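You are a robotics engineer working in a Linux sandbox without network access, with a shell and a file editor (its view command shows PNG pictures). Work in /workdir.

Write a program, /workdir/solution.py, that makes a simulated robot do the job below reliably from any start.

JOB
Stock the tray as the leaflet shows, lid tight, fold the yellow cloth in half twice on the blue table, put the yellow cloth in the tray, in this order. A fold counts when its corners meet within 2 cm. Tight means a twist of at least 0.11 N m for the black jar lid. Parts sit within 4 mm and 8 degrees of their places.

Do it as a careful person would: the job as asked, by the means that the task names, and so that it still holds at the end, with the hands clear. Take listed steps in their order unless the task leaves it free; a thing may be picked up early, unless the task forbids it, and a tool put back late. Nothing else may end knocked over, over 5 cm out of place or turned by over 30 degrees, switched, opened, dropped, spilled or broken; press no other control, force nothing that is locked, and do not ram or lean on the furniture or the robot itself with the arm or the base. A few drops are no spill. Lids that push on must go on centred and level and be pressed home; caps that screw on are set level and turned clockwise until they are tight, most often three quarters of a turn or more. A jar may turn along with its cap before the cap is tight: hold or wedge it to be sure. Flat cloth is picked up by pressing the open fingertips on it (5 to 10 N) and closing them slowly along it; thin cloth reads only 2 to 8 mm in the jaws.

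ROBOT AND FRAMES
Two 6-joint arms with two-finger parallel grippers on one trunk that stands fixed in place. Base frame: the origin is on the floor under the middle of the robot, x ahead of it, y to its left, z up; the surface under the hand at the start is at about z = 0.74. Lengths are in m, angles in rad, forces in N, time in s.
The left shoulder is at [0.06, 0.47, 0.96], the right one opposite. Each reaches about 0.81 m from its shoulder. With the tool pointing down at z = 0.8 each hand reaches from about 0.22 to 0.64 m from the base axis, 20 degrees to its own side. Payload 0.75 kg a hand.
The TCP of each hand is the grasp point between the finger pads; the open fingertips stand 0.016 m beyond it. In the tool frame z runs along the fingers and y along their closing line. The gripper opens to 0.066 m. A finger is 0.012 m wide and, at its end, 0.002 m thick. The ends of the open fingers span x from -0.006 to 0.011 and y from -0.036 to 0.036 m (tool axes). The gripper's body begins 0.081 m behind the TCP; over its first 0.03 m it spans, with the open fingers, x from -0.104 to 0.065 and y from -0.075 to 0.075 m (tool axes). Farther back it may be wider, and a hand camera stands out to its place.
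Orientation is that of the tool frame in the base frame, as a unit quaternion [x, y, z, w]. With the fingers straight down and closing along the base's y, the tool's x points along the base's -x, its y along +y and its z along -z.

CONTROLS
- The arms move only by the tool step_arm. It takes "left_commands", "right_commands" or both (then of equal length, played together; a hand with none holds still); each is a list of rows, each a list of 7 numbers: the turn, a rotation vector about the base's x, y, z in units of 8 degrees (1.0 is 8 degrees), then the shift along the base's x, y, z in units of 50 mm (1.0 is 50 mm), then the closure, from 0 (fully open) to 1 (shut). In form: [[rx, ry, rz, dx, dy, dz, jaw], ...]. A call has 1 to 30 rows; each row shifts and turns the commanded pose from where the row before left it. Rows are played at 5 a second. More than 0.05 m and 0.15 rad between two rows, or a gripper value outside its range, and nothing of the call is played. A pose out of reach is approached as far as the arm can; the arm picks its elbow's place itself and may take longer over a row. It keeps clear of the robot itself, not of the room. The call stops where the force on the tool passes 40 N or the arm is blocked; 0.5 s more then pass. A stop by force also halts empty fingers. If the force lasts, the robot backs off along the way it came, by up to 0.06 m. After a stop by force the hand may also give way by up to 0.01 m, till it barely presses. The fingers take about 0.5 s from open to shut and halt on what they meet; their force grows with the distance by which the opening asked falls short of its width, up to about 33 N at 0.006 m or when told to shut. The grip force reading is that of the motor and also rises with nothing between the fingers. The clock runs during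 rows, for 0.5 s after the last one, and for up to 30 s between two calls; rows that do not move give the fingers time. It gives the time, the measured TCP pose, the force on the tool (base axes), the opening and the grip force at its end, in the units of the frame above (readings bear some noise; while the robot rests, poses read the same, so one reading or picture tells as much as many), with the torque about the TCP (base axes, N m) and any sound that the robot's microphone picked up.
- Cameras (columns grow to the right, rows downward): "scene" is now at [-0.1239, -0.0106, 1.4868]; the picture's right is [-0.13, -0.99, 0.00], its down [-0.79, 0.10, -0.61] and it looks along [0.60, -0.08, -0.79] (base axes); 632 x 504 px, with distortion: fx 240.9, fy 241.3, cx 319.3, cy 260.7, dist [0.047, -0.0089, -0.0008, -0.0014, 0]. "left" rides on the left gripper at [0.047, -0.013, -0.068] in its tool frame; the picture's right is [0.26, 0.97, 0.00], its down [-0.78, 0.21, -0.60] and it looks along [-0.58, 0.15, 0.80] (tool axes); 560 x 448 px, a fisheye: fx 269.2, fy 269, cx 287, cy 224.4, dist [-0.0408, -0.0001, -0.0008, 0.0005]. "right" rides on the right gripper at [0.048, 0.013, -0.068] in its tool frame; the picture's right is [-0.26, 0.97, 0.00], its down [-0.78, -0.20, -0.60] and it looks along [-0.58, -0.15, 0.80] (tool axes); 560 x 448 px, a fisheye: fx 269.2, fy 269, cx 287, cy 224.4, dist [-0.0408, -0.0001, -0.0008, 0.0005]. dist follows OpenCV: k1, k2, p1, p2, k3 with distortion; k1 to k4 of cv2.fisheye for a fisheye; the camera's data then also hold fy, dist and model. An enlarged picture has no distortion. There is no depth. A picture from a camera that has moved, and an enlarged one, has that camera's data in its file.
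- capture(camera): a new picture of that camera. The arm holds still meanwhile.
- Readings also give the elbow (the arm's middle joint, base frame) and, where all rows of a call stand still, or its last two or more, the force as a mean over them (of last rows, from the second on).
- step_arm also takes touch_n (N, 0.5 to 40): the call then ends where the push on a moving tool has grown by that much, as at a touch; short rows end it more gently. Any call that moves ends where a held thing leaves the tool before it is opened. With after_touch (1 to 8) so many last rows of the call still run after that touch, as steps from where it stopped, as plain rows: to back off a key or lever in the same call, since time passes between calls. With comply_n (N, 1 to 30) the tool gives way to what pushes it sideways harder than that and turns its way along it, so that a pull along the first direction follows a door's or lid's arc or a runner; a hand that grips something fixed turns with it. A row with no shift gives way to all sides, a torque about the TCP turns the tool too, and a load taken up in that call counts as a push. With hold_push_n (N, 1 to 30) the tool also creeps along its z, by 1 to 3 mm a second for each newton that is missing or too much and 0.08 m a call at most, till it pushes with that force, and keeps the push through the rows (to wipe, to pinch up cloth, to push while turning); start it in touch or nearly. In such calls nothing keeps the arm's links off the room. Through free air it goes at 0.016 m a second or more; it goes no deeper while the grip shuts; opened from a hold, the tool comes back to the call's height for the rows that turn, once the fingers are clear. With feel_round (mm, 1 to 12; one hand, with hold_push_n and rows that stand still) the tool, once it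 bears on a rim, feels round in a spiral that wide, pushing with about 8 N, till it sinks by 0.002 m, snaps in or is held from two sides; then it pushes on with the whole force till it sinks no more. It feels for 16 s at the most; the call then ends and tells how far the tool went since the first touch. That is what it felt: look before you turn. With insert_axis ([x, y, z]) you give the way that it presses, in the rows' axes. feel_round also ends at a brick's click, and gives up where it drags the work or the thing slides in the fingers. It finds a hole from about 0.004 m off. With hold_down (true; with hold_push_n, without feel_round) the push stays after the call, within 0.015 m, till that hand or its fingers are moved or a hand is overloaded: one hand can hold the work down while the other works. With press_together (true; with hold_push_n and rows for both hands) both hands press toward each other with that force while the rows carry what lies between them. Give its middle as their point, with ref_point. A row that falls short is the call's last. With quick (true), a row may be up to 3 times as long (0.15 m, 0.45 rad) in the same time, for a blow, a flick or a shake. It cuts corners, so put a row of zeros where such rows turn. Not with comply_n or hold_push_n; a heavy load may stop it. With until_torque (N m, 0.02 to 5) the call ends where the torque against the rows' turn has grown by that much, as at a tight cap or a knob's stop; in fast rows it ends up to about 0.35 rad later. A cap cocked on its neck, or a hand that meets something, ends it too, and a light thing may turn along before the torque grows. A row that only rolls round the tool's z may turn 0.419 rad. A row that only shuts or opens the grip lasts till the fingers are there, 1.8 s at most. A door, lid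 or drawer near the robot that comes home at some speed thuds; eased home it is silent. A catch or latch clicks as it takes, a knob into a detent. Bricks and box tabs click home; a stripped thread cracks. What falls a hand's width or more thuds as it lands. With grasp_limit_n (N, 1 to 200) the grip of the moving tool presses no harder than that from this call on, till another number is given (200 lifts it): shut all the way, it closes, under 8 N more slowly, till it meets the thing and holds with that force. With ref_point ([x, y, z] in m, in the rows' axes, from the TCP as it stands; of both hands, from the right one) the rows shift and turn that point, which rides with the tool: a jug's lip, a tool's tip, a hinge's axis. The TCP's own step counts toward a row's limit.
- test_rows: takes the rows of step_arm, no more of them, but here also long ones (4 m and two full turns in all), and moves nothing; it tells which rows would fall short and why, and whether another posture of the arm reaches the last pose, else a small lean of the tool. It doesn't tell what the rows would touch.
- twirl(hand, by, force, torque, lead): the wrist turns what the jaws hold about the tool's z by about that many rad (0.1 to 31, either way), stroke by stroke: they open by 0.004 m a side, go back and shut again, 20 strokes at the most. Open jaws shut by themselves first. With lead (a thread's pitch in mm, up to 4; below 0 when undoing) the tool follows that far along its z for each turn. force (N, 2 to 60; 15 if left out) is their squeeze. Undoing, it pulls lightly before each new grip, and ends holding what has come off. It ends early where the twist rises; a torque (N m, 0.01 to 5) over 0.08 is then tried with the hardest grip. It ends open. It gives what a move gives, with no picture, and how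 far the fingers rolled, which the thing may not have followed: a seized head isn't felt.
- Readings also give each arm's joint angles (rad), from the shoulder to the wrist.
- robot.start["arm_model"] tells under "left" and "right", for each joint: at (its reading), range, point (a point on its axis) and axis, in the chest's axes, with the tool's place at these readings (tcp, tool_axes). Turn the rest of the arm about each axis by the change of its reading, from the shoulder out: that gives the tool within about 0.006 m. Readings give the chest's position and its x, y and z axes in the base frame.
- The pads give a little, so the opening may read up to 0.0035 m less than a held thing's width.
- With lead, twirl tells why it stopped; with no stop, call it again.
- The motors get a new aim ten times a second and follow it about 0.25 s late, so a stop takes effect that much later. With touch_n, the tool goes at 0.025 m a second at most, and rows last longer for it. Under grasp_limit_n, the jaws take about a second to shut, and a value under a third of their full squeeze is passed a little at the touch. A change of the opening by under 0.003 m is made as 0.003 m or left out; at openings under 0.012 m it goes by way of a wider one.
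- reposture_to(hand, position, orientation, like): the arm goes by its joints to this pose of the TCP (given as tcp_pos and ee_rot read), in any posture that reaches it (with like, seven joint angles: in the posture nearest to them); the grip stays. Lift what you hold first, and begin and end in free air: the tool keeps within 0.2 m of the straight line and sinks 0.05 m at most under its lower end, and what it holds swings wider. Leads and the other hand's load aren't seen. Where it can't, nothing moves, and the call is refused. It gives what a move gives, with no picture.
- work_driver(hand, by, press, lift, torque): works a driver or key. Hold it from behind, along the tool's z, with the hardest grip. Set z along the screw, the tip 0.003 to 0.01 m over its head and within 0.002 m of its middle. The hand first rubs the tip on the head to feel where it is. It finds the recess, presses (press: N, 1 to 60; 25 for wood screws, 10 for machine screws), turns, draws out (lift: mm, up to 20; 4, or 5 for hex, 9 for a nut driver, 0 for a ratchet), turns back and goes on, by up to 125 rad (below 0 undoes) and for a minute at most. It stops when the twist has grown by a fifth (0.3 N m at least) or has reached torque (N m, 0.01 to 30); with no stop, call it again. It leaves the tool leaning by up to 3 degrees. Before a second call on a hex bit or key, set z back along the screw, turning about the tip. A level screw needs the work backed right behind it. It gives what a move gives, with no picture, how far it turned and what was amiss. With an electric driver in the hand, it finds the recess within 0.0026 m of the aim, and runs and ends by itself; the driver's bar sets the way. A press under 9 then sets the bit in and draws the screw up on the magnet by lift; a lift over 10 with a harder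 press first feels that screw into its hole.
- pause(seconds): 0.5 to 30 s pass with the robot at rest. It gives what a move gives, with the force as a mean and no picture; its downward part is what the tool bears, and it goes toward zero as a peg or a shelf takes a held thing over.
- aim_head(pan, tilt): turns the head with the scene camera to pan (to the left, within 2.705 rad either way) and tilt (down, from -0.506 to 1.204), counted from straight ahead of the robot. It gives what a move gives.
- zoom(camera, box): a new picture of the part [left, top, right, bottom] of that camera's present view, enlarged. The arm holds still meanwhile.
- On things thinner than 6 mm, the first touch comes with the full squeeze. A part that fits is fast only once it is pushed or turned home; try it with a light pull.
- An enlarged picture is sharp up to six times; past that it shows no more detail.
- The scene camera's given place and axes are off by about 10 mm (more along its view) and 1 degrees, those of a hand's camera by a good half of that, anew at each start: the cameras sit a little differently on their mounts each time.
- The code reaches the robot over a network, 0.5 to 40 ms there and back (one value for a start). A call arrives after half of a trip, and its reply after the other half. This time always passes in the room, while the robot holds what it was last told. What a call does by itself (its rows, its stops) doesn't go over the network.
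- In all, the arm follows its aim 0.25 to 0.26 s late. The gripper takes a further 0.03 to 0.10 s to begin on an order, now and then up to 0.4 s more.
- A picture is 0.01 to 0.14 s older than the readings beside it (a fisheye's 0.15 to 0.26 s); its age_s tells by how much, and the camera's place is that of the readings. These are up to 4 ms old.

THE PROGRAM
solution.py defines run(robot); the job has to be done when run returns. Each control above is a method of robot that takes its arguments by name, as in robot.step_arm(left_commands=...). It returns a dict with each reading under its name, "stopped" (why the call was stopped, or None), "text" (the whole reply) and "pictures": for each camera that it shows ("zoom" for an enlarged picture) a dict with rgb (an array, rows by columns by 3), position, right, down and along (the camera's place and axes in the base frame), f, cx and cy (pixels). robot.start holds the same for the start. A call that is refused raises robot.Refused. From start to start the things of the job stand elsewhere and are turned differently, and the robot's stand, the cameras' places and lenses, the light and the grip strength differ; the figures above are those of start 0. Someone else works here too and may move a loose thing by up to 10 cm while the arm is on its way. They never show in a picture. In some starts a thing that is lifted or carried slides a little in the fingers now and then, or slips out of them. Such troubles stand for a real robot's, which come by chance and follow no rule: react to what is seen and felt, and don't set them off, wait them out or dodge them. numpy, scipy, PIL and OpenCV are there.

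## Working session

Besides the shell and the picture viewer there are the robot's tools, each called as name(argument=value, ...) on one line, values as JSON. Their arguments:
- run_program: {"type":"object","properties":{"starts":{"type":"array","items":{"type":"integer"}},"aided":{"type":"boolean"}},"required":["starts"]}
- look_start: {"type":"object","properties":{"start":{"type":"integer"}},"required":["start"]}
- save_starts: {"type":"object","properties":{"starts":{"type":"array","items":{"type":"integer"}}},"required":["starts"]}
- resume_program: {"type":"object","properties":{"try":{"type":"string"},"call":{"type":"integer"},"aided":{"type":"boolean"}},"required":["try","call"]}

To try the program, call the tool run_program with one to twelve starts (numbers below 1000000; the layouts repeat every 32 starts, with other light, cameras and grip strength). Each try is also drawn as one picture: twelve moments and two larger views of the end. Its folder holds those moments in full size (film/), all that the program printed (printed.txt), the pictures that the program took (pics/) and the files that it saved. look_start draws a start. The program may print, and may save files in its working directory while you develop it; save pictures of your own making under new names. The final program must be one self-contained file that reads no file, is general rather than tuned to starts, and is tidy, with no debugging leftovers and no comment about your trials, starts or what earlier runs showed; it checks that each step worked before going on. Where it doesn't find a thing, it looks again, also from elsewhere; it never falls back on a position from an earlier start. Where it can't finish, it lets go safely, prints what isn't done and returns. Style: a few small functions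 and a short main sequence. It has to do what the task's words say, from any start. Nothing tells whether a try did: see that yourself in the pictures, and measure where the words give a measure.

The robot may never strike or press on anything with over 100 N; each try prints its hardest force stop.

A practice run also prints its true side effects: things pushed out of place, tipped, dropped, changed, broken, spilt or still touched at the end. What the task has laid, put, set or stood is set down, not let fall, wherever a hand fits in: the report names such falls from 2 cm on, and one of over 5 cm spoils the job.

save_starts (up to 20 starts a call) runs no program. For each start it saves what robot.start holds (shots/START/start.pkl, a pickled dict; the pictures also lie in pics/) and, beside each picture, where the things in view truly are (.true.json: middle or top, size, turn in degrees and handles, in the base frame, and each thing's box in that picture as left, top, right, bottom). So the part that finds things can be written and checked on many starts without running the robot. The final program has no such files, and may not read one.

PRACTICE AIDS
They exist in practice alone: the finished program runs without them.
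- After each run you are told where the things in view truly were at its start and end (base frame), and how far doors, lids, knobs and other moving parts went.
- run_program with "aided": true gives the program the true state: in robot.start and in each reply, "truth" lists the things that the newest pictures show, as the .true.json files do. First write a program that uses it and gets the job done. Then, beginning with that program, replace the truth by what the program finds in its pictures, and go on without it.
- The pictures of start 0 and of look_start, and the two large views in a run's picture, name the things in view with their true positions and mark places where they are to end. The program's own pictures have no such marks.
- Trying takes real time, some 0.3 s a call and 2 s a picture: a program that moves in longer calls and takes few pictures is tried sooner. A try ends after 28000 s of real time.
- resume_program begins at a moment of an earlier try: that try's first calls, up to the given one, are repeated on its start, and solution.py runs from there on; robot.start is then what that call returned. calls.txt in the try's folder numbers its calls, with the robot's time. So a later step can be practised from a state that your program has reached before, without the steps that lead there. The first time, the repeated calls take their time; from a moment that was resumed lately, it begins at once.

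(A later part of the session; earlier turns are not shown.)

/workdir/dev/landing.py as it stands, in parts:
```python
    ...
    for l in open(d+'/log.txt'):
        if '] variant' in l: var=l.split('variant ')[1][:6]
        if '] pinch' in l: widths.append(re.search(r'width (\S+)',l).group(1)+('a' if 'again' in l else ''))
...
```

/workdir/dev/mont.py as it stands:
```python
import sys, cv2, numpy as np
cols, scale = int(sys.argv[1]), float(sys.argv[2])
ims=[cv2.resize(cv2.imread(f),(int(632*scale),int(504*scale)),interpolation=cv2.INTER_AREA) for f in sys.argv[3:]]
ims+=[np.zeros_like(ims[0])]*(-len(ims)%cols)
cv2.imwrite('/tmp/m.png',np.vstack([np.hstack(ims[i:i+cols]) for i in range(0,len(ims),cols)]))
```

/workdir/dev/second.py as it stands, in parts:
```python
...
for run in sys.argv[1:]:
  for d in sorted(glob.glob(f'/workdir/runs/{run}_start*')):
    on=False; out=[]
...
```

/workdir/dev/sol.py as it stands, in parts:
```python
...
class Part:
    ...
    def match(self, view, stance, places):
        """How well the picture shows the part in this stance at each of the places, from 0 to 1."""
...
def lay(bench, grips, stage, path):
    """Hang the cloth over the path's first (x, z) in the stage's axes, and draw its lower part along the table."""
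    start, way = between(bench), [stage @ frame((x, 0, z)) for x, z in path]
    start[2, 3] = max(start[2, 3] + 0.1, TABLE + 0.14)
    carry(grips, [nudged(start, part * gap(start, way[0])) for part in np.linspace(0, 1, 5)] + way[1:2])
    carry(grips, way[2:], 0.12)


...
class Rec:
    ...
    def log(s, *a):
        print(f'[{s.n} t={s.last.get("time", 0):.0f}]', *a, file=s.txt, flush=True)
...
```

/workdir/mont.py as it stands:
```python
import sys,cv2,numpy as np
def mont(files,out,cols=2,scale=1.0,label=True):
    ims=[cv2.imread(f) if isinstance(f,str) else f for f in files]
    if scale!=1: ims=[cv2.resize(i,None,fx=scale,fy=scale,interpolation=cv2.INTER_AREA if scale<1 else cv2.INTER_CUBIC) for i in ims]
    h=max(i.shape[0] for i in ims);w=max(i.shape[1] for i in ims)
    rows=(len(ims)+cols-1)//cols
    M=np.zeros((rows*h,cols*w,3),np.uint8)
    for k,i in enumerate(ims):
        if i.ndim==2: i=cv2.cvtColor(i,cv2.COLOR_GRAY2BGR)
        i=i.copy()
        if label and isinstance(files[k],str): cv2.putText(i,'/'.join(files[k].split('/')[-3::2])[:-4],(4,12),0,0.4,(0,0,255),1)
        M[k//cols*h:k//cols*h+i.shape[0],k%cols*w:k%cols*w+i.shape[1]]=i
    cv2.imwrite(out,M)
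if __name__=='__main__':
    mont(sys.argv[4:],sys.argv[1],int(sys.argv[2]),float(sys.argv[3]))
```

```bash
cd /workdir && grep "snap" runs/017_start8/log.txt runs/018_start0/log.txt | cut -c1-250; python3 dev/mont.py 4 0.7 runs/017_start8/*snap.png runs/018_start0/*snap.png
```

```text
runs/017_start8/log.txt:[155 t=210] snap fold1 held ([[0.36, -0.087, 0.741], [0.355, 0.221, 0.741], [0.375, 0.205, 0.754], [0.376, -0.063, 0.75]], 0.5) [('left', array([0.37 , 0.205, 0.749]), 0.002), ('right', array([ 0.372, -0.064,  0.749]), 0.0023)
runs/017_start8/log.txt:[160 t=221] snap fold1 ([[0.358, -0.088, 0.741], [0.354, 0.223, 0.741], [0.357, 0.222, 0.75], [0.371, -0.067, 0.744]], 0.51) [('left', array([0.298, 0.451, 1.043]), 0.0349), ('right', array([ 0.297, -0.447,  1.046]), 0.0355)] 
runs/017_start8/log.txt:[175 t=240] snap fold2 held ([[0.357, -0.082, 0.741], [0.365, -0.03, 0.748], [0.358, -0.027, 0.757], [0.372, -0.06, 0.743]], 0.26) [('left', array([ 0.419, -0.039,  0.754]), 0.0029), ('right', array([ 0.297, -0.447,  1.046]), 
runs/017_start8/log.txt:[179 t=245] snap fold2 ([[0.357, -0.082, 0.741], [0.368, -0.056, 0.764], [0.359, -0.077, 0.763], [0.373, -0.06, 0.742]], 0.26) [('left', array([0.298, 0.448, 1.049]), 0.0347), ('right', array([ 0.297, -0.447,  1.046]), 0.0355)
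runs/017_start8/log.txt:[193 t=263] snap hang ([[0.431, -0.168, 0.887], [0.401, -0.167, 0.952], [0.426, -0.185, 0.907], [0.412, -0.159, 0.914]], 0.1) [('left', array([0.298, 0.448, 1.049]), 0.0347), ('right', array([ 0.443, -0.162,  0.926]), 0.0052)]
runs/017_start8/log.txt:[197 t=271] snap end ([[0.419, -0.281, 0.747], [0.393, -0.278, 0.773], [0.401, -0.299, 0.75], [0.408, -0.265, 0.755]], 0.23) [('left', array([0.298, 0.448, 1.049]), 0.0347), ('right', array([ 0.298, -0.449,  1.046]), 0.0353)] 
runs/018_start0/log.txt:[178 t=264] snap fold1 held ([[0.289, -0.096, 0.741], [0.315, 0.21, 0.741], [0.34, 0.197, 0.761], [0.308, -0.076, 0.747]], 0.51) [('left', array([0.342, 0.195, 0.745]), 0.0017), ('right', array([ 0.306, -0.072,  0.747]), 0.002
runs/018_start0/log.txt:[184 t=279] snap fold1 ([[0.289, -0.096, 0.741], [0.315, 0.211, 0.741], [0.33, 0.215, 0.756], [0.299, -0.076, 0.743]], 0.52) [('left', array([0.296, 0.448, 1.046]), 0.0347), ('right', array([ 0.297, -0.451,  1.044]), 0.0346)] 
runs/018_start0/log.txt:[199 t=297] snap fold2 held ([[0.289, -0.088, 0.741], [0.328, -0.002, 0.746], [0.312, -0.036, 0.775], [0.297, -0.073, 0.742]], 0.26) [('left', array([ 0.366, -0.055,  0.754]), 0.0029), ('right', array([ 0.297, -0.451,  1.044])
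runs/018_start0/log.txt:[203 t=303] snap fold2 ([[0.289, -0.088, 0.741], [0.332, -0.009, 0.752], [0.304, -0.089, 0.748], [0.297, -0.073, 0.742]], 0.26) [('left', array([0.295, 0.449, 1.048]), 0.0348), ('right', array([ 0.297, -0.451,  1.044]), 0.0346
runs/018_start0/log.txt:[217 t=321] snap hang ([[0.395, -0.259, 0.92], [0.379, -0.201, 0.89], [0.358, -0.24, 0.951], [0.365, -0.249, 0.917]], 0.12) [('left', array([0.295, 0.449, 1.048]), 0.0348), ('right', array([ 0.393, -0.217,  0.925]), 0.0047)] N
runs/018_start0/log.txt:[221 t=329] snap end ([[0.345, -0.366, 0.747], [0.372, -0.276, 0.761], [0.35, -0.348, 0.754], [0.339, -0.326, 0.749]], 0.24) [('left', array([0.295, 0.449, 1.048]), 0.0348), ('right', array([ 0.296, -0.447,  1.043]), 0.0347)] 
```

View /tmp/m.png

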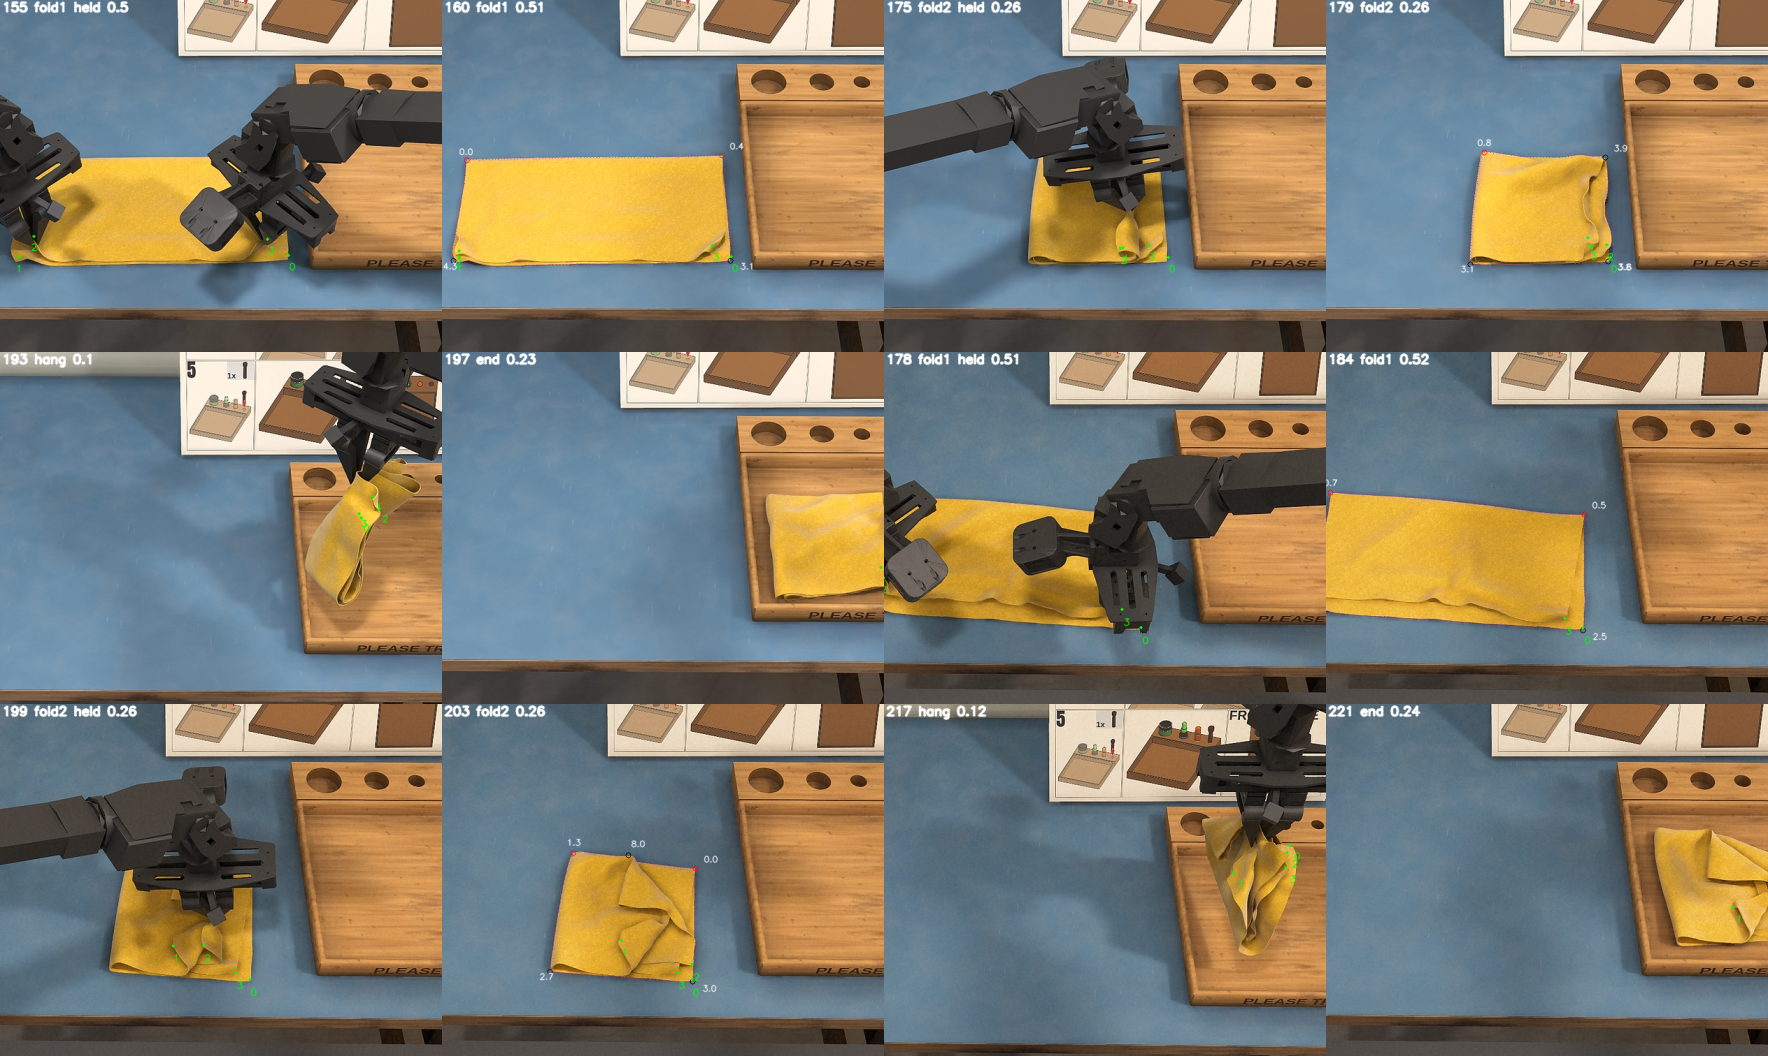

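```bash
cd /workdir && cat > dev/shear.py <<'EOF'
import sys,glob,re,numpy as np
np.set_printoptions(precision=0,suppress=True,linewidth=200)
# shear.py RUN : corner offsets (mm) through the second fold; strip along x
for run in sys.argv[1:]:
  for d in sorted(glob.glob(f'/workdir/runs/{run}_start*'),key=lambda s:int(s.split('start')[1])):
    S=[];var=''
    for l in open(d+'/log.txt'):
        if '] variant' in l: var=l.split('variant')[1].strip(); S=[]
        m=re.match(r'\[(\d+) t=(\d+)\] snap (\w+) \((\[\[.*?\]\]), ([\d.]+)\)',l)
        if not m: continue
        name,c=m.group(3),np.array(eval(m.group(4)))*1000
        w=re.findall(r'\), (0\.\d+)\)',l)
        S.append((name,c,w,int(m.group(1))))
        if name in('fold2','trouble','end') and any(s[0]=='fold1' for s in S):
            names=[s[0] for s in S]; lay=S[names.index('lay')][1]; f1=S[names.index('fold1')]
            top=np.argsort(-lay[:,2])[:2]; bot=[k for k in range(4) if k not in top]
            nt,ft=sorted(top,key=lambda k:f1[1][k,0]); nb,fb=sorted(bot,key=lambda k:f1[1][k,0])
            if name!='end': print(d.split('/')[-1],f1[3],var)
            for s in S[names.index('fold1'):] if name!='end' else S[-1:]:
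                c=s[1]; two=max(np.linalg.norm(c[i,:2]-c[j,:2]) for i in range(4) for j in range(4))
                print(f'   {s[0]:9s} near top-bot',c[nt]-c[nb],' far top-bot',c[ft]-c[fb],' near-far',(c[nt]+c[nb]-c[ft]-c[fb])/2,'2D',round(two) if two<99 else '',s[2])
EOF
python3 dev/shear.py 031
```

```text
031_start0 169 {'limit': 640, 'rub': 0, 'middle': 1}
   fold1     near top-bot [ 4. 11. 12.]  far top-bot [-4.  6.  8.]  near-far [-310.   -2.    2.] 2D  []
   gathered  near top-bot [ 2.  8. 10.]  far top-bot [-3.  5.  8.]  near-far [-262.    8.    1.] 2D  ['0.0036', '0.0031']
   held      near top-bot [-2.  6. 10.]  far top-bot [ 7.  9. -9.]  near-far [16. 14.  4.] 2D 28 ['0.0036', '0.003']
   fold2     near top-bot [-1.  6. 10.]  far top-bot [ 7.  9. -9.]  near-far [16. 14.  4.] 2D 28 []
031_start1 170 {'limit': 640, 'rub': 0, 'middle': 0}
   fold1     near top-bot [9. 0. 1.]  far top-bot [1. 5. 4.]  near-far [-310.   -0.   -2.] 2D  []
   gathered  near top-bot [16.  5. 17.]  far top-bot [-1.  5.  4.]  near-far [-276.  -11.    6.] 2D  ['0.0017', '0.0084']
   lay       near top-bot [ 94. 122. 114.]  far top-bot [-91. 215.   0.]  near-far [156.  26.  59.] 2D  ['0.0017', '0.0081']
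   trouble   near top-bot [ 95. 122. 114.]  far top-bot [-91. 215.   0.]  near-far [156.  26.  59.] 2D  ['0.0017', '0.0081']
031_start1 304 {'limit': 640, 'rub': 1, 'middle': 1}
   fold1     near top-bot [ 9.  4. 22.]  far top-bot [9. 8. 4.]  near-far [-304.    6.   -1.] 2D  []
   gathered  near top-bot [ 9.  5. 22.]  far top-bot [ 2. 14.  2.]  near-far [-250.    8.    1.] 2D  ['0.0035', '0.0032']
   held      near top-bot [11.  2. 26.]  far top-bot [ 8. 26. -3.]  near-far [12. 13. 18.] 2D 34 ['0.0035', '0.0032']
   fold2     near top-bot [10.  2. 26.]  far top-bot [ 8. 26. -3.]  near-far [12. 13. 18.] 2D 34 []
031_start1 431 {'limit': 640, 'rub': 0, 'middle': 0}
   fold1     near top-bot [29. -3.  9.]  far top-bot [10. 26. 11.]  near-far [-298.   -6.   -2.] 2D  []
   gathered  near top-bot [28.  0.  1.]  far top-bot [11. 26. 10.]  near-far [-282.  -10.    0.] 2D  ['0.0032', '0.0029']
   lay       near top-bot [18. 14. -6.]  far top-bot [-6. 49. -2.]  near-far [220.   6. 108.] 2D  ['0.0032', '0.0029']
   held      near top-bot [23.  4. -1.]  far top-bot [-4. 48. -4.]  near-far [ 8. 12. 12.] 2D 48 ['0.0032', '0.0029']
   fold2     near top-bot [21. -1. 12.]  far top-bot [-5. 48. -4.]  near-far [ 8. 14.  7.] 2D 48 []
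   end       near top-bot [ -2. -24.  12.]  far top-bot [46.  9.  1.]  near-far [ 19. -20.   2.] 2D 49 []
031_start2 182 {'limit': 640, 'rub': 1, 'middle': 1}
   fold1     near top-bot [10. 31.  2.]  far top-bot [-5. 12.  9.]  near-far [-310.    2.   -4.] 2D  []
   gathered  near top-bot [11. 33.  1.]  far top-bot [-9. 10.  9.]  near-far [-258.    2.   -4.] 2D  ['0.0039', '0.0031']
   held      near top-bot [ 7. 33. 16.]  far top-bot [ 15.   9. -11.]  near-far [ -9. -15.   2.] 2D 41 ['0.0039', '0.0031']
   fold2     near top-bot [ 7. 33. 15.]  far top-bot [ 14.  10. -10.]  near-far [-10. -14.   0.] 2D 41 []
031_start4 180 {'limit': 640, 'rub': 1, 'middle': 0}
   fold1     near top-bot [-1.  2.  5.]  far top-bot [ 1. -3.  4.]  near-far [-312.    0.    4.] 2D  []
   gathered  near top-bot [2. 4. 1.]  far top-bot [ 1. -3.  4.]  near-far [-272.   -2.   12.] 2D  ['0.0024', '0.0037']
   lay       near top-bot [4. 4. 4.]  far top-bot [ 6.  4. -2.]  near-far [239.  16. 106.] 2D  ['0.0024', '0.0037']
   held      near top-bot [1. 4. 2.]  far top-bot [ 5.  4. -4.]  near-far [19.  7. 13.] 2D 25 ['0.0024', '0.0037']
   fold2     near top-bot [-2.  2.  3.]  far top-bot [ 5.  4. -3.]  near-far [12.  6.  9.] 2D 17 []
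031_start5 172 {'limit': 640, 'rub': 0, 'middle': 0}
   fold1     near top-bot [ 6. -3.  5.]  far top-bot [-1.  8. 11.]  near-far [-308.   12.   -9.] 2D  []
   gathered  near top-bot [14.  1.  8.]  far top-bot [-3.  8. 10.]  near-far [-276.   10.   -9.] 2D  ['0.0023', '0.0043']
   lay       near top-bot [56. 94. 82.]  far top-bot [32. 88.  0.]  near-far [218. -10.  66.] 2D  ['0.0023', '0.0043']
   trouble   near top-bot [56. 94. 82.]  far top-bot [31. 88.  0.]  near-far [218. -10.  66.] 2D  ['0.0023', '0.0043']
031_start8 190 {'limit': 640, 'rub': 0, 'middle': 0}
   fold1     near top-bot [ 4. 13.  4.]  far top-bot [-2.  8.  2.]  near-far [-312.    8.    6.] 2D  []
   gathered  near top-bot [-8.  3.  9.]  far top-bot [-4.  9.  2.]  near-far [-284.  -12.   20.] 2D  ['0.0031', '0.0025']
   lay       near top-bot [-10.   5.   7.]  far top-bot [11. 18. -2.]  near-far [230. -16. 108.] 2D  ['0.0031', '0.0025']
   held      near top-bot [-9.  6.  9.]  far top-bot [10. 20. -2.]  near-far [24. 11. 18.] 2D 38 ['0.0031', '0.0025']
   fold2     near top-bot [ 1.  8. 12.]  far top-bot [11. 20.  1.]  near-far [ 6. 10. 14.] 2D 27 []
031_start11 172 {'limit': 640, 'rub': 0, 'middle': 0}
   fold1     near top-bot [7. 9. 5.]  far top-bot [3. 3. 3.]  near-far [-314.    4.    4.] 2D  []
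   gathered  near top-bot [ 2. 10. 12.]  far top-bot [3. 3. 2.]  near-far [-266.   -2.   20.] 2D  ['0.0024', '0.0032']
   lay       near top-bot [ 5. 10. 12.]  far top-bot [ 8. 22. -7.]  near-far [236.  -3. 120.] 2D  ['0.0024', '0.0032']
   held      near top-bot [ 5. 10. 12.]  far top-bot [ 8. 22. -7.]  near-far [26. 13. 26.] 2D 43 ['0.0024', '0.0032']
   fold2     near top-bot [ 4. 14.  0.]  far top-bot [ 9. 22. -3.]  near-far [ 8. 14.  6.] 2D 35 []
031_start11 433 {'limit': 640, 'rub': 0, 'middle': 1}
   fold1     near top-bot [6. 4. 6.]  far top-bot [ 3. -6. 11.]  near-far [-312.   11.   -0.] 2D  []
   gathered  near top-bot [11.  8.  3.]  far top-bot [ 0. -7. 10.]  near-far [-262.   10.   -0.] 2D  ['0.004', '0.0034']
   held      near top-bot [17. 15.  2.]  far top-bot [ 6. -3. -1.]  near-far [ 2. 19.  2.] 2D 29 ['0.004', '0.0034']
   fold2     near top-bot [16. 15.  2.]  far top-bot [ 7. -2. -1.]  near-far [ 2. 18.  2.] 2D 28 []
   end       near top-bot [ 15. -13.  -2.]  far top-bot [ 0. -3. -2.]  near-far [16. -4.  4.] 2D 27 []
031_start13 183 {'limit': 640, 'rub': 0, 'middle': 1}
   fold1     near top-bot [5. 8. 7.]  far top-bot [ 5. -1.  5.]  near-far [-313.   18.   -3.] 2D  []
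   gathered  near top-bot [ 7. 10.  8.]  far top-bot [ 0. -2.  6.]  near-far [-262.   19.   -3.] 2D  ['0.0034', '0.0033']
   held      near top-bot [-3. 18. 14.]  far top-bot [6. 1. 0.]  near-far [-22. -18.   9.] 2D 36 ['0.0034', '0.0033']
   fold2     near top-bot [12. 15.  8.]  far top-bot [ 1.  2. -8.]  near-far [  0. -14.   6.] 2D 23 []
031_start13 347 {'limit': 640, 'rub': 1, 'middle': 0}
   fold1     near top-bot [ 8.  5. 11.]  far top-bot [ 6. -6.  1.]  near-far [-312.   -6.    2.] 2D  []
   gathered  near top-bot [ 8.  5. 11.]  far top-bot [ 6. -6.  1.]  near-far [-312.   -6.    2.] 2D  ['0.0036', '0.0061']
   lay       near top-bot [ 8.  5. 11.]  far top-bot [ 6. -6.  1.]  near-far [-312.   -6.    2.] 2D  ['0.0036', '0.0042']
   held      near top-bot [ 7. -3. 17.]  far top-bot [11. 19. -2.]  near-far [19. 11. 20.] 2D 34 ['0.0036', '0.0042']
   fold2     near top-bot [-3.  0. 20.]  far top-bot [11. 19. -2.]  near-far [ 8. 16.  6.] 2D 30 []
   end       near top-bot [ 0.  2. 17.]  far top-bot [ 15. -11.  -5.]  near-far [ 18. -18.   1.] 2D 35 []
031_start19 339 {'limit': 640, 'rub': 1, 'middle': 0}
   fold1     near top-bot [ 2.  5. 13.]  far top-bot [13. 10. 17.]  near-far [-306.   10.   -2.] 2D  []
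   gathered  near top-bot [ 10. -10.  10.]  far top-bot [11. 10. 16.]  near-far [-284.   15.   -3.] 2D  ['0.002', '0.0064']
   lay       near top-bot [ 55. 156.  86.]  far top-bot [ 23.  98. -12.]  near-far [202. -48.  57.] 2D  ['0.002', '0.0064']
   trouble   near top-bot [ 55. 156.  86.]  far top-bot [ 23.  98. -12.]  near-far [202. -48.  57.] 2D  ['0.002', '0.0064']
031_start22 345 {'limit': 640, 'rub': 0, 'middle': 0}
   fold1     near top-bot [-19.  -3.  10.]  far top-bot [ 2. 29.  4.]  near-far [-302.   -1.    1.] 2D  []
   gathered  near top-bot [-6. -4. 26.]  far top-bot [ 3. 28.  3.]  near-far [-282.    4.   10.] 2D  ['0.0028', '0.0028']
   lay       near top-bot [12. 15. 31.]  far top-bot [102.  47.  -3.]  near-far [175. -18. 110.] 2D  ['0.0028', '0.0025']
   trouble   near top-bot [12. 15. 31.]  far top-bot [102.  47.  -3.]  near-far [175. -18. 110.] 2D  ['0.0028', '0.0025']
```

```bash
cd /workdir && for s in 1:170-200 5:172-202 19:339-370 4:180-206 8:190-216 11:172-198 13:347-373; do IFS=':-' read st lo hi <<< "$s"; echo "== $st"; grep -E "\] (sweep|spot)" runs/031_start$st/log.txt | awk -v lo=$lo -v hi=$hi '{n=substr($1,2)+0; if(n>=lo&&n<=hi) print}' | cut -c1-170; done; cat src/60_bench.py
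```

```text
== 1
[173 t=262] spot left [0.2675 0.1628 0.744 ] [ 3. -3.  0.] 0.6
[180 t=272] spot right [0.2643 0.0385 0.744 ] [ 3. -2.  0.] 0.4
[187 t=280] sweep left 0.0055 moved [23.7 -5.1  0.5] off [-1.1  1.3 -3. ] [-5.6  1.8 10.5]
[187 t=280] sweep right 0.0072 moved [20.   8.3 -0.2] off [ 0.8  0.3 -1.2] [-5.2 -8.4 10.2]
[192 t=288] sweep right 0.0084 moved [26.1  4.7 -2.8] off [5.1 1.5 1.3] [-6.4 -7.7  9.4]
== 5
[175 t=279] spot left [0.2657 0.1645 0.744 ] [ 2. -2.  0.] 1.0
[183 t=290] spot right [0.2615 0.0441 0.744 ] [ 2. -2.  0.] 0.7
[189 t=297] sweep left 0.0066 moved [23.4 -4.7  0.2] off [-0.5  1.6 -1.3] [-6.4  3.7  8.6]
[189 t=297] sweep right 0.009 moved [21.9  4.4 -0.5] off [ 0.2 -2.  -0.7] [-6.3 -9.3  9.4]
[194 t=306] sweep right 0.0043 moved [27.4  1.6 -6.1] off [4.1 9.2 5.7] [-3.7 -5.4 10.9]
== 19
[342 t=522] spot left [0.263  0.1312 0.744 ] [ 2. -3.  0.] 0.7
[350 t=533] spot right [0.2601 0.02   0.744 ] [ 2. -1.  0.] 0.6
[357 t=540] sweep left 0.0064 moved [22.9 -4.9  0.7] off [-1.3  1.1 -2.2] [-6.1  4.1  8.6]
[357 t=540] sweep right 0.0081 moved [19.1  3.7 -0.5] off [ 0.2 -0.1 -0.9] [-6.3 -8.1 10.5]
[362 t=548] sweep right 0.0076 moved [25.6  4.  -5.4] off [8.8 3.8 4.1] [-5.2 -9.  10.7]
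== 4
[183 t=288] spot left [0.272  0.1573 0.744 ] [ 2. -4.  0.] 0.8
[191 t=299] spot right [0.2698 0.032  0.744 ] [ 2. -2.  0.] 0.5
[198 t=307] sweep left 0.0024 moved [25.  -3.3  2.3] off [-0.2  0.7 -1.6] [-4.4  4.2 10. ]
[198 t=307] sweep right 0.0037 moved [21.4  2.5 -0.2] off [-0.3  1.3 -1.2] [-5.7 -8.5 10.4]
== 8
[193 t=285] spot left [0.3269 0.1687 0.744 ] [3. 0. 0.] 1.0
[201 t=296] spot right [0.3248 0.0466 0.744 ] [ 0. -3.  0.] 1.3
[208 t=303] sweep left 0.0373 moved [-2.1 -1.  -0.1] off [ 1.5 -0.1 -2.4] [-2.   2.   6.8]
[208 t=303] sweep right 0.029 moved [-1.8  1.8 -0.6] off [ 1.4  1.4 -0.5] [ 4.   7.5 -0.4]
== 11
[175 t=269] spot left [0.2785 0.1659 0.744 ] [ 0. -3.  0.] 0.8
[183 t=280] spot right [0.2731 0.0438 0.744 ] [ 1. -3.  0.] 0.7
[190 t=288] sweep left 0.0024 moved [25.3 -4.8  0.2] off [ 2.6 -2.1 -2.3] [-6.1  4.4 10.8]
[190 t=288] sweep right 0.0032 moved [21.   3.7 -0.1] off [ 0.1 -0.6 -1.5] [-5.9 -9.5 10.4]
== 13
[350 t=525] spot left [0.2739 0.143  0.744 ] [ 1. -3.  0.] 1.1
[358 t=535] spot right [0.2782 0.018  0.744 ] [ 3. -1.  0.] 0.7
[365 t=543] sweep left 0.0076 moved [22.9 -3.9  0.2] off [-0.1  1.6 -2.3] [-3.7  1.3  8.4]
[365 t=543] sweep right 0.0066 moved [17.2  3.6 -0.5] off [ 0.3  0.8 -1.1] [-6.6 -7.9 11.6]
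# ---------------------------------------------------------------- the bench: calibration and map

LEAFLET_UP = np.array([0.55, 0, 1])  # the slope of the leaflet's face
TRUNK = (0.175, 0.835)  # x of the front and z of the top of the deck between the arms


def looking(wrist, target, heading):
    """Tool pose with the wrist at a given place and the hand camera turned to the target."""
    pose = tool(wrist, heading)
    for _ in range(3):
        have, want = pose[:3, :3] @ unit((-0.35, 0, 0.94)), unit(target - apply(pose, (0.047, 0, 0.132)))
        pose = nudged(pose, np.r_[0, 0, 0, np.cross(have, want)])
    return pose @ frame((0, 0, 0.2))


class Bench:
    """The robot at its table: both arms, the head camera and the tray, in one calibrated frame."""

    # wrist places and headings from which each hand camera looks at the tray to calibrate its arm
    SIGHTS = {"right": [((0.23, -0.40, 1.12), 10), ((0.23, -0.16, 1.04), 10), ((0.23, -0.16, 1.04), 90),
                        ((0.50, -0.18, 1.06), 90), ((0.50, -0.18, 1.11), -60), ((0.51, -0.40, 1.06), -30)],
              "left": [((0.30, 0.20, 1.14), 10), ((0.21, -0.05, 1.06), 10), ((0.21, -0.06, 1.02), -95),
                       ((0.39, 0.02, 1.06), -125), ((0.46, 0.10, 1.06), 10), ((0.48, 0.20, 1.06), -40)]}

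    def __init__(self, robot):
        self.robot = robot
        self.left, self.right = self.arms = Arm(robot, "left"), Arm(robot, "right")
        self.head, self.correction, self.tray = None, np.eye(4), None
        self.bounds, self.desk, self.leaflet, self.heap = None, None, None, np.zeros((0, 3))
        self.parts = make_parts()
        self.loose = list(self.parts)

    def park(self, *arms):
        """Take the hands up and aside, out of the head camera's way."""
        for arm in arms or self.arms:
            home = tool((0.3, 0.45 * arm.sign, 1.06))
            if length(gap(arm.pose, home)) > 0.05:
                arm.move(raised(arm.pose, max(TABLE + 0.17 - arm.pose[2, 3], 0)), home, speed=0.24)

    def look(self, centre=None, radius=0.1):
        """A head picture: the whole view, or enlarged to a ball of this radius."""
        if centre is None:
            self.head = self.robot.capture(camera="scene")["pictures"]["scene"]
            return View(self.head, self.correction)
        whole = View(self.head, self.correction)
        size = np.array(whole.rgb.shape[1::-1])
        depth = (centre - whole.eye) @ whole.pose[:3, 2]
        half = size * np.clip(self.head["f"] * radius / depth / size[1], 1 / 14, 0.49)
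        middle = np.clip(whole.project(centre), half, size - half)
        box = [int(round(v)) for v in np.r_[middle - half, middle + half]]
        return View(self.robot.zoom(camera="scene", box=box)["pictures"]["zoom"], self.correction)

    def find_tray(self):
        """Find the tray, and by it the true pose of the head camera over the table."""
        for pan, tilt in ((0.0, 0.88), (-0.35, 0.8), (0.35, 0.95)):
            self.robot.aim_head(pan=pan, tilt=tilt)
            self.tray = Tray(rough_tray(self.look()))
            view = self.look(self.tray.pose[:3, 3], 0.19)
            x, share = fit_shape([view], self.tray, lambda x: [view.pose @ inv(nudged(view.pose, x)) @ self.tray.pose],
                                 [0.03] * 6, reaches=(24, 12, 8, 5, 3, 2))
            trace("head", np.round(x * ([1e3] * 3 + [57] * 3), 1), share)  #DEV
            if share[0] > 0.5:
                self.correction = nudged(view.pose, x) @ inv(view.pose)
                return
        raise Trouble("the tray was not found")

    def track_tray(self):
        """Follow the tray if it has been moved; gives the picture of it."""
        for attempt in range(2):
            start = rough_tray(self.look()) if attempt else self.tray.pose
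            view = self.look(start[:3, 3], 0.19)
            x, share = fit_shape([view], self.tray, lambda x: [nudged(start, np.r_[x[:2], 0, 0, 0, x[2]])],
                                 [0.02, 0.02, 0.05], reaches=(12, 8, 5, 3, 2))
            move = nudged(start, np.r_[x[:2], 0, 0, 0, x[2]]) @ inv(self.tray.pose)
            trace("tray", share, np.round(x * 1000, 1))  #DEV
            if share[0] > 0.45:
                if length(apply(move, self.tray.hole("stick")) - self.tray.hole("stick")) > 0.002:
                    for thing in [self.tray] + [part for part in self.parts if part not in self.loose]:
                        thing.pose = move @ thing.pose
                break
        return view

    def calibrate(self):
        """Fit the arms' errors and the tray's place to hand pictures of the tray."""
        views, first = [], self.tray.pose
        for arm in self.arms:
            for wrist, heading in self.SIGHTS[arm.side]:
                arm.move(looking(wrist, apply(first, (0.03, 0, 0.02)), heading), speed=0.24)
                views.append((arm, arm.look()))
            self.park(arm)
        self.fit(views)

    def fit(self, views):
        first = self.tray.pose

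        def parts(x):
            return {self.left: x[:18], self.right: x[18:36]}, nudged(first, np.r_[x[36:38], 0, 0, 0, x[38]])

        def place(x):
            errors, tray = parts(x)
            return [inv(arm.camera_correction(view.q, errors[arm])) @ tray for arm, view in views]

        x, shares = fit_shape([view for _, view in views], self.tray, place, np.r_[ARM_SPREAD, ARM_SPREAD, 0.02, 0.02, 0.03],
                              reaches=(45, 30, 20, 12, 8, 5, 3, 2))
        errors, self.tray.pose = parts(x)
        self.left.error, self.right.error = errors[self.left], errors[self.right]
        self.correction = self.tray.pose @ inv(first) @ self.correction
        trace("calibrated", np.round(shares, 2), self.tray.pose[:3, 3], np.degrees(turn_of(self.tray.pose)))  #DEV
        for arm in self.arms: trace(arm.side, np.round(np.degrees(arm.error[:6]), 2), np.round(arm.error[6:] * 1000, 1))  #DEV
        if np.median(shares.reshape(2, -1), 1).min() < 0.55:
            raise Trouble("the hand cameras could not make out the tray")

    def map_table(self):
        """Find the blue table's bounds and the face of the leaflet that stands on it."""
        view, grid = self.look(), plane_grid((0.1, -0.8), (1.1, 0.8), 0.005, TABLE)
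        pixels = view.project(grid)
        blue = (sample(view.likeness("table"), pixels) > 0.3) & view.contains(pixels)
        blue = grid[largest(blue) > 0]
        self.bounds = ConvexHull(blue[:, :2]).equations
        along = frame(turn=np.radians(wrapped(4 * cv2.minAreaRect(np.float32(blue[:, :2]))[2]) / 4) * UP)
        self.desk = along @ frame((np.percentile(apply(inv(along), blue)[:, 0], 0.5), 0, TABLE))
        trace("desk", self.desk[:3, 3], np.degrees(turn_of(self.desk)[2]))  #DEV
        view = self.look(apply(self.tray.pose, (0.2, 0.2, 0.05)), 0.25)
        places = plane_grid(*apply(self.tray.pose, [(0.1, 0, 0), (0.3, 0.5, 0)])[:, :2], 0.005, TABLE).reshape(-1, 3)
        white, along = view.likeness("white"), np.linspace(0.01, 0.1, 8)[:, None]
        face = np.r_[along * (0, -2, 0) + 0.006 * LEAFLET_UP, along * LEAFLET_UP + (0, -0.006, 0)]
        beside = np.r_[along * (0, -2, 0) - (0.008, 0, 0), along * LEAFLET_UP + (0, 0.008, 0)]
        best = (-np.inf, None)
        for turn in (frame(turn=np.radians(yaw) * UP) for yaw in range(-12, 13, 2)):
            on, off = (sample(white, view.project(places[:, None] + apply(turn, p))).mean(1) for p in (face, beside))
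            best = max(best, ((on - off).max(), shifted(turn, places[(on - off).argmax()])), key=lambda b: b[0])
        trace("leaflet", best[0], best[1][:3, 3], np.degrees(turn_of(best[1])[2]))  #DEV
        self.leaflet = apply(best[1], [(0, -y, 0) + z * LEAFLET_UP for y in np.linspace(0, 0.42, 29)
                                       for z in np.linspace(0, 0.265, 20)])

    def on_table(self, points, margin=0.0):
        return (np.asarray(points)[..., :2] @ self.bounds[:, :2].T + self.bounds[:, 2]).max(-1) < -margin

    def spot(self, x, y, z=0.0):
        """The place x behind the table's near edge, y to the left of the tray and z over the table."""
        return apply(self.desk, (x, y + apply(inv(self.desk), self.tray.surface(0.02))[:, 1].max(), z))

    def table_places(self, step, margin=0.0):
        """Places on the table that the tray and the leaflet leave free."""
        places = plane_grid((0.15, -0.6), (0.85, 0.7), step, TABLE).reshape(-1, 3)
        places = places[self.on_table(places, margin) & ~self.tray.covers(places, margin)]
        return places[cKDTree(self.leaflet[:, :2]).query(places[:, :2])[0] > 0.012 + margin]

    def overlook(self):
        """Pictures of the table and the tray, the head's first, each with the places to search in it."""
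        self.park()
        tray_view = self.track_tray()
        on_table, on_tray = self.table_places(0.004, 0.004), self.tray.surface(0.004)
        yield self.look(apply(self.tray.pose, (0.05, 0.33, 0.02)), 0.36), on_table
        yield tray_view, on_tray[on_tray[:, 2] < TABLE + 0.01]
        yield tray_view, on_tray[on_tray[:, 2] > TABLE + 0.01]
        for arm, y in ((self.left, 0.4), (self.right, 0.15), (self.left, 0.2)):
            target = apply(self.tray.pose, (0, y, 0))
            self.travel(arm, looking(target + 0.38 * UP + 0.12 * unit(arm.shoulder - target), target,
                                     bearing(target - arm.shoulder)))
            view = arm.look()
            self.park(arm)
            yield view, on_table

    def survey(self, wanted):
        """Map the cloth and the loose parts anew, looking from elsewhere too until the wanted part is found."""
        for i, (view, places) in enumerate(self.overlook()):
            if i == 0:
                grid = plane_grid((0.15, -0.6), (0.85, 0.7), 0.01, TABLE + 0.01)
                cloth = (sample(view.likeness("cloth"), view.project(grid)) > 0.3) & self.on_table(grid)
                depth = cv2.distanceTransform(largest(cloth & ~self.tray.covers(grid, 0.03)), cv2.DIST_L2, 3)
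                self.heap = (grid + np.minimum(0.012 * depth, 0.055)[..., None] * UP)[depth > 0]
            for part in self.loose if i == 0 else [wanted]:
                pose = part.search(view, places)
                part.pose = part.pose if pose is None and part is not wanted else pose
            if wanted.pose is not None:
                return
        raise Trouble(f"the {wanted.name} was not found")

    def obstacles(self, but=None):
        parts = [apply(part.pose, part.surface()[0]) for part in self.parts if part is not but and part.pose is not None]
        return np.concatenate([self.tray.surface(), self.leaflet, self.heap, *parts])

    def travel(self, arm, goal, load=None):
        """Go to the goal over whatever is in the way. `load` is a carried part and its pose in the tool."""
        things = self.obstacles(load and load[0])
        tree = cKDTree(things)
        carried = apply(load[1], load[0].surface(0.01)[0]) if load else np.zeros((1, 3))
        start, level = arm.pose, max(arm.pose[2, 3], goal[2, 3])
        for lift in np.arange(0, 0.25, 0.02):
            ends = [arm.within_reach(raised(pose, level + lift - pose[2, 3])) for pose in (start, goal)]
            way = arm.swing(*ends)
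            if all(clearance(pose, arm.width, things) > 0.015 and tree.query(apply(pose, carried))[0].min() > 0.018
                   and pose[2, 3] > level - 0.02 for pose in way):
                break
        return arm.move(*way, goal, speed=0.24)


def clearance(pose, width, things):
    """How far the hand is from these points, and its body from the table and the robot's trunk."""
    x, _, z = apply(pose, BODY).T
    body = min(z.min() - TABLE, np.maximum(x - TRUNK[0], z - TRUNK[1]).min()) - 0.008
    return min(hand_distance(apply(inv(pose), things), width).min(), body)
```

```bash
cd /workdir && sed -n '/folding the cloth/,$p' dev/old85d.txt | head -70; grep -h "trailing 1\|snap fold1" runs/024_start*/log.txt | sed -e 's/(\[\[.*\]\], /(/' | cut -c1-120 | head -50
```

```text
# ---------------------------------------------------------------- folding the cloth

def fold(bench, picks, layers, insets, y, leans=(0, 0)):
    """Take an end by its corners, lay the cloth out from the near edge, and bring that end back onto the other."""
    if not pinch(bench, picks, layers):
        raise Trouble("the cloth could not be picked up")
    span = min(length(fingertips(bench.left) - fingertips(bench.right)) + 0.004, SIDE / layers - sum(insets))
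    grips = lay_out(bench, span, aside(bench, y, 0.035 + insets[1]), SIDE - BITES[layers], leans)
    end = see_cloth(bench, layers).end(-bench.desk[:3, 0])
    held = (fingertips(bench.left) + fingertips(bench.right)) / 2
    behind = -apply(inv(end.pose), held)[0]
    trace("trailing", layers, round(end.width, 3), round(end.flaw, 3), round(bearing(end.pose[:3, 0])), round(behind, 3))  #DEV
    if abs(end.width - SIDE / layers) > 0.02 or end.flaw > 0.022 or behind < 0.18:
        raise Trouble("the cloth did not lie flat")
    goal = end.pose @ frame((CREASE - BITES[layers], (insets[0] - insets[1]) / 2, 0), np.pi * UP)
    way = [frame(level(held + part * (goal[:3, 3] - held), z), turn_of(goal))
           for part, z in ((0.35, 0.115), (0.78, 0.065), (1, 0.004 + 0.004 * layers))]
    carry({arm: shifted(grip, (arm.bite - BITES[layers], 0, 0)) for arm, grip in grips.items()}, way, 0.1)
    snap(bench, "held")  #DEV
    release(*grips)


def first_fold(bench):
    fold(bench, spread(bench), 1, (INSET, INSET), -0.05)


def second_fold(bench):
    bench.park()
    outline = see_cloth(bench, 2)
    snap(bench, "fold1", outline)  #DEV
    end, things = outline.end(-bench.desk[:3, 1]), bench.obstacles()
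    trace("end", round(end.width, 3), round(end.flaw, 3), round(bearing(end.pose[:3, 0])), round(outline.share, 3))  #DEV
    insets, ways = (VARIANT["inset"], 0.009), {}
    for leans in ((36, -10), (39, -6), (40, -1)):  # side by side, the near hand has to lean away from the far one
        ways[leans] = {arm: pinching(bench, arm, outline.on_end(end, arm.sign, inset), 2, bearing(end.pose[:3, 0]) + 90, lean, things)
                       for arm, inset, lean in zip(bench.arms, insets, leans)}
    leans = min(ways, key=lambda leans: sum(pick.cost for pick in ways[leans].values()))
    trace("costs", leans, [[round(p.cost, 1) for p in picks.values()] for picks in ways.values()])  #DEV
    fold(bench, ways[leans], 2, insets, -0.11, leans)


def stow(bench):
    """Draw the folded cloth by its outer spine round and over the tray's wall, so that its layers stay flat."""
    arm = bench.right
    bench.park()
    outline = see_cloth(bench, 4)
    snap(bench, "fold2", outline)  #DEV
    end = outline.end(bench.desk[:3, 0])
    trace("end", round(end.width, 3), round(end.flaw, 3), round(bearing(end.pose[:3, 0])), round(outline.share, 3))  #DEV
    spot = outline.on_end(end, 1, end.width / 2)
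    if not pinch(bench, {arm: pinching(bench, arm, spot, 4, bearing(spot.out) + 90, 12, bench.obstacles())}, 4):
        raise Trouble("the folded cloth could not be picked up")
    well, height = bench.tray.pose @ frame((*Tray.WELL, 0)), VARIANT["height"]
    middle = inv(well) @ end.pose @ frame((-SIDE / 4, 0, 0))
    (x, y, _), yaw = middle[:3, 3], turn_of(middle)[2]
    way = [frame((x - x * np.sin(a), y + x - x * np.cos(a), height), (yaw * (1 - a / 1.57) - a) * UP) for a in np.linspace(0, 1.57, 6)]
    way += [frame((0, y, z), -1.57 * UP) for y, z in ((0.03, height), (-0.005, 0.02))]
    grip = tool((SIDE / 4 - arm.bite, 0, 0), 90, 12)
    carry({arm: grip}, [well @ pose for pose in way[:6]], 0.08)
    snap(bench, "hang")  #DEV
    carry({arm: grip}, [well @ pose for pose in way[6:]], 0.08)
    snap(bench, "hang")  #DEV
    release(arm)


[194 t=289] trailing 1 0.316 0.007 -180 0.243
[201 t=302] snap fold1 (0.5) [313, 12, 310, 5, 314, 309] []
[203 t=306] trailing 1 0.317 0.007 -178 0.237
[210 t=322] snap fold1 (0.5) [290, 27, 314, 11, 311, 293] []
[163 t=230] trailing 1 0.315 0.017 179 0.24
[170 t=244] snap fold1 (0.5) [20, 310, 12, 309, 312, 307] []
[188 t=292] trailing 1 0.316 0.004 -180 0.243
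[195 t=305] snap fold1 (0.49) [314, 13, 316, 12, 317, 313] []
[145 t=208] trailing 1 0.315 0.011 178 0.245
[152 t=226] snap fold1 (0.5) [306, 23, 297, 21, 317, 287] []
[167 t=246] trailing 1 0.316 0.013 178 0.246
[174 t=260] snap fold1 (0.49) [17, 296, 6, 311, 309, 298] []
[169 t=251] trailing 1 0.314 0.006 178 0.237
[176 t=266] snap fold1 (0.5) [16, 301, 12, 310, 312, 299] []
[162 t=225] trailing 1 0.313 0.007 -180 0.237
[169 t=238] snap fold1 (0.5) [10, 291, 18, 311, 295, 307] []
[145 t=204] trailing 1 0.317 0.011 179 0.238
[152 t=219] snap fold1 (0.51) [7, 312, 14, 309, 315, 306] []
```

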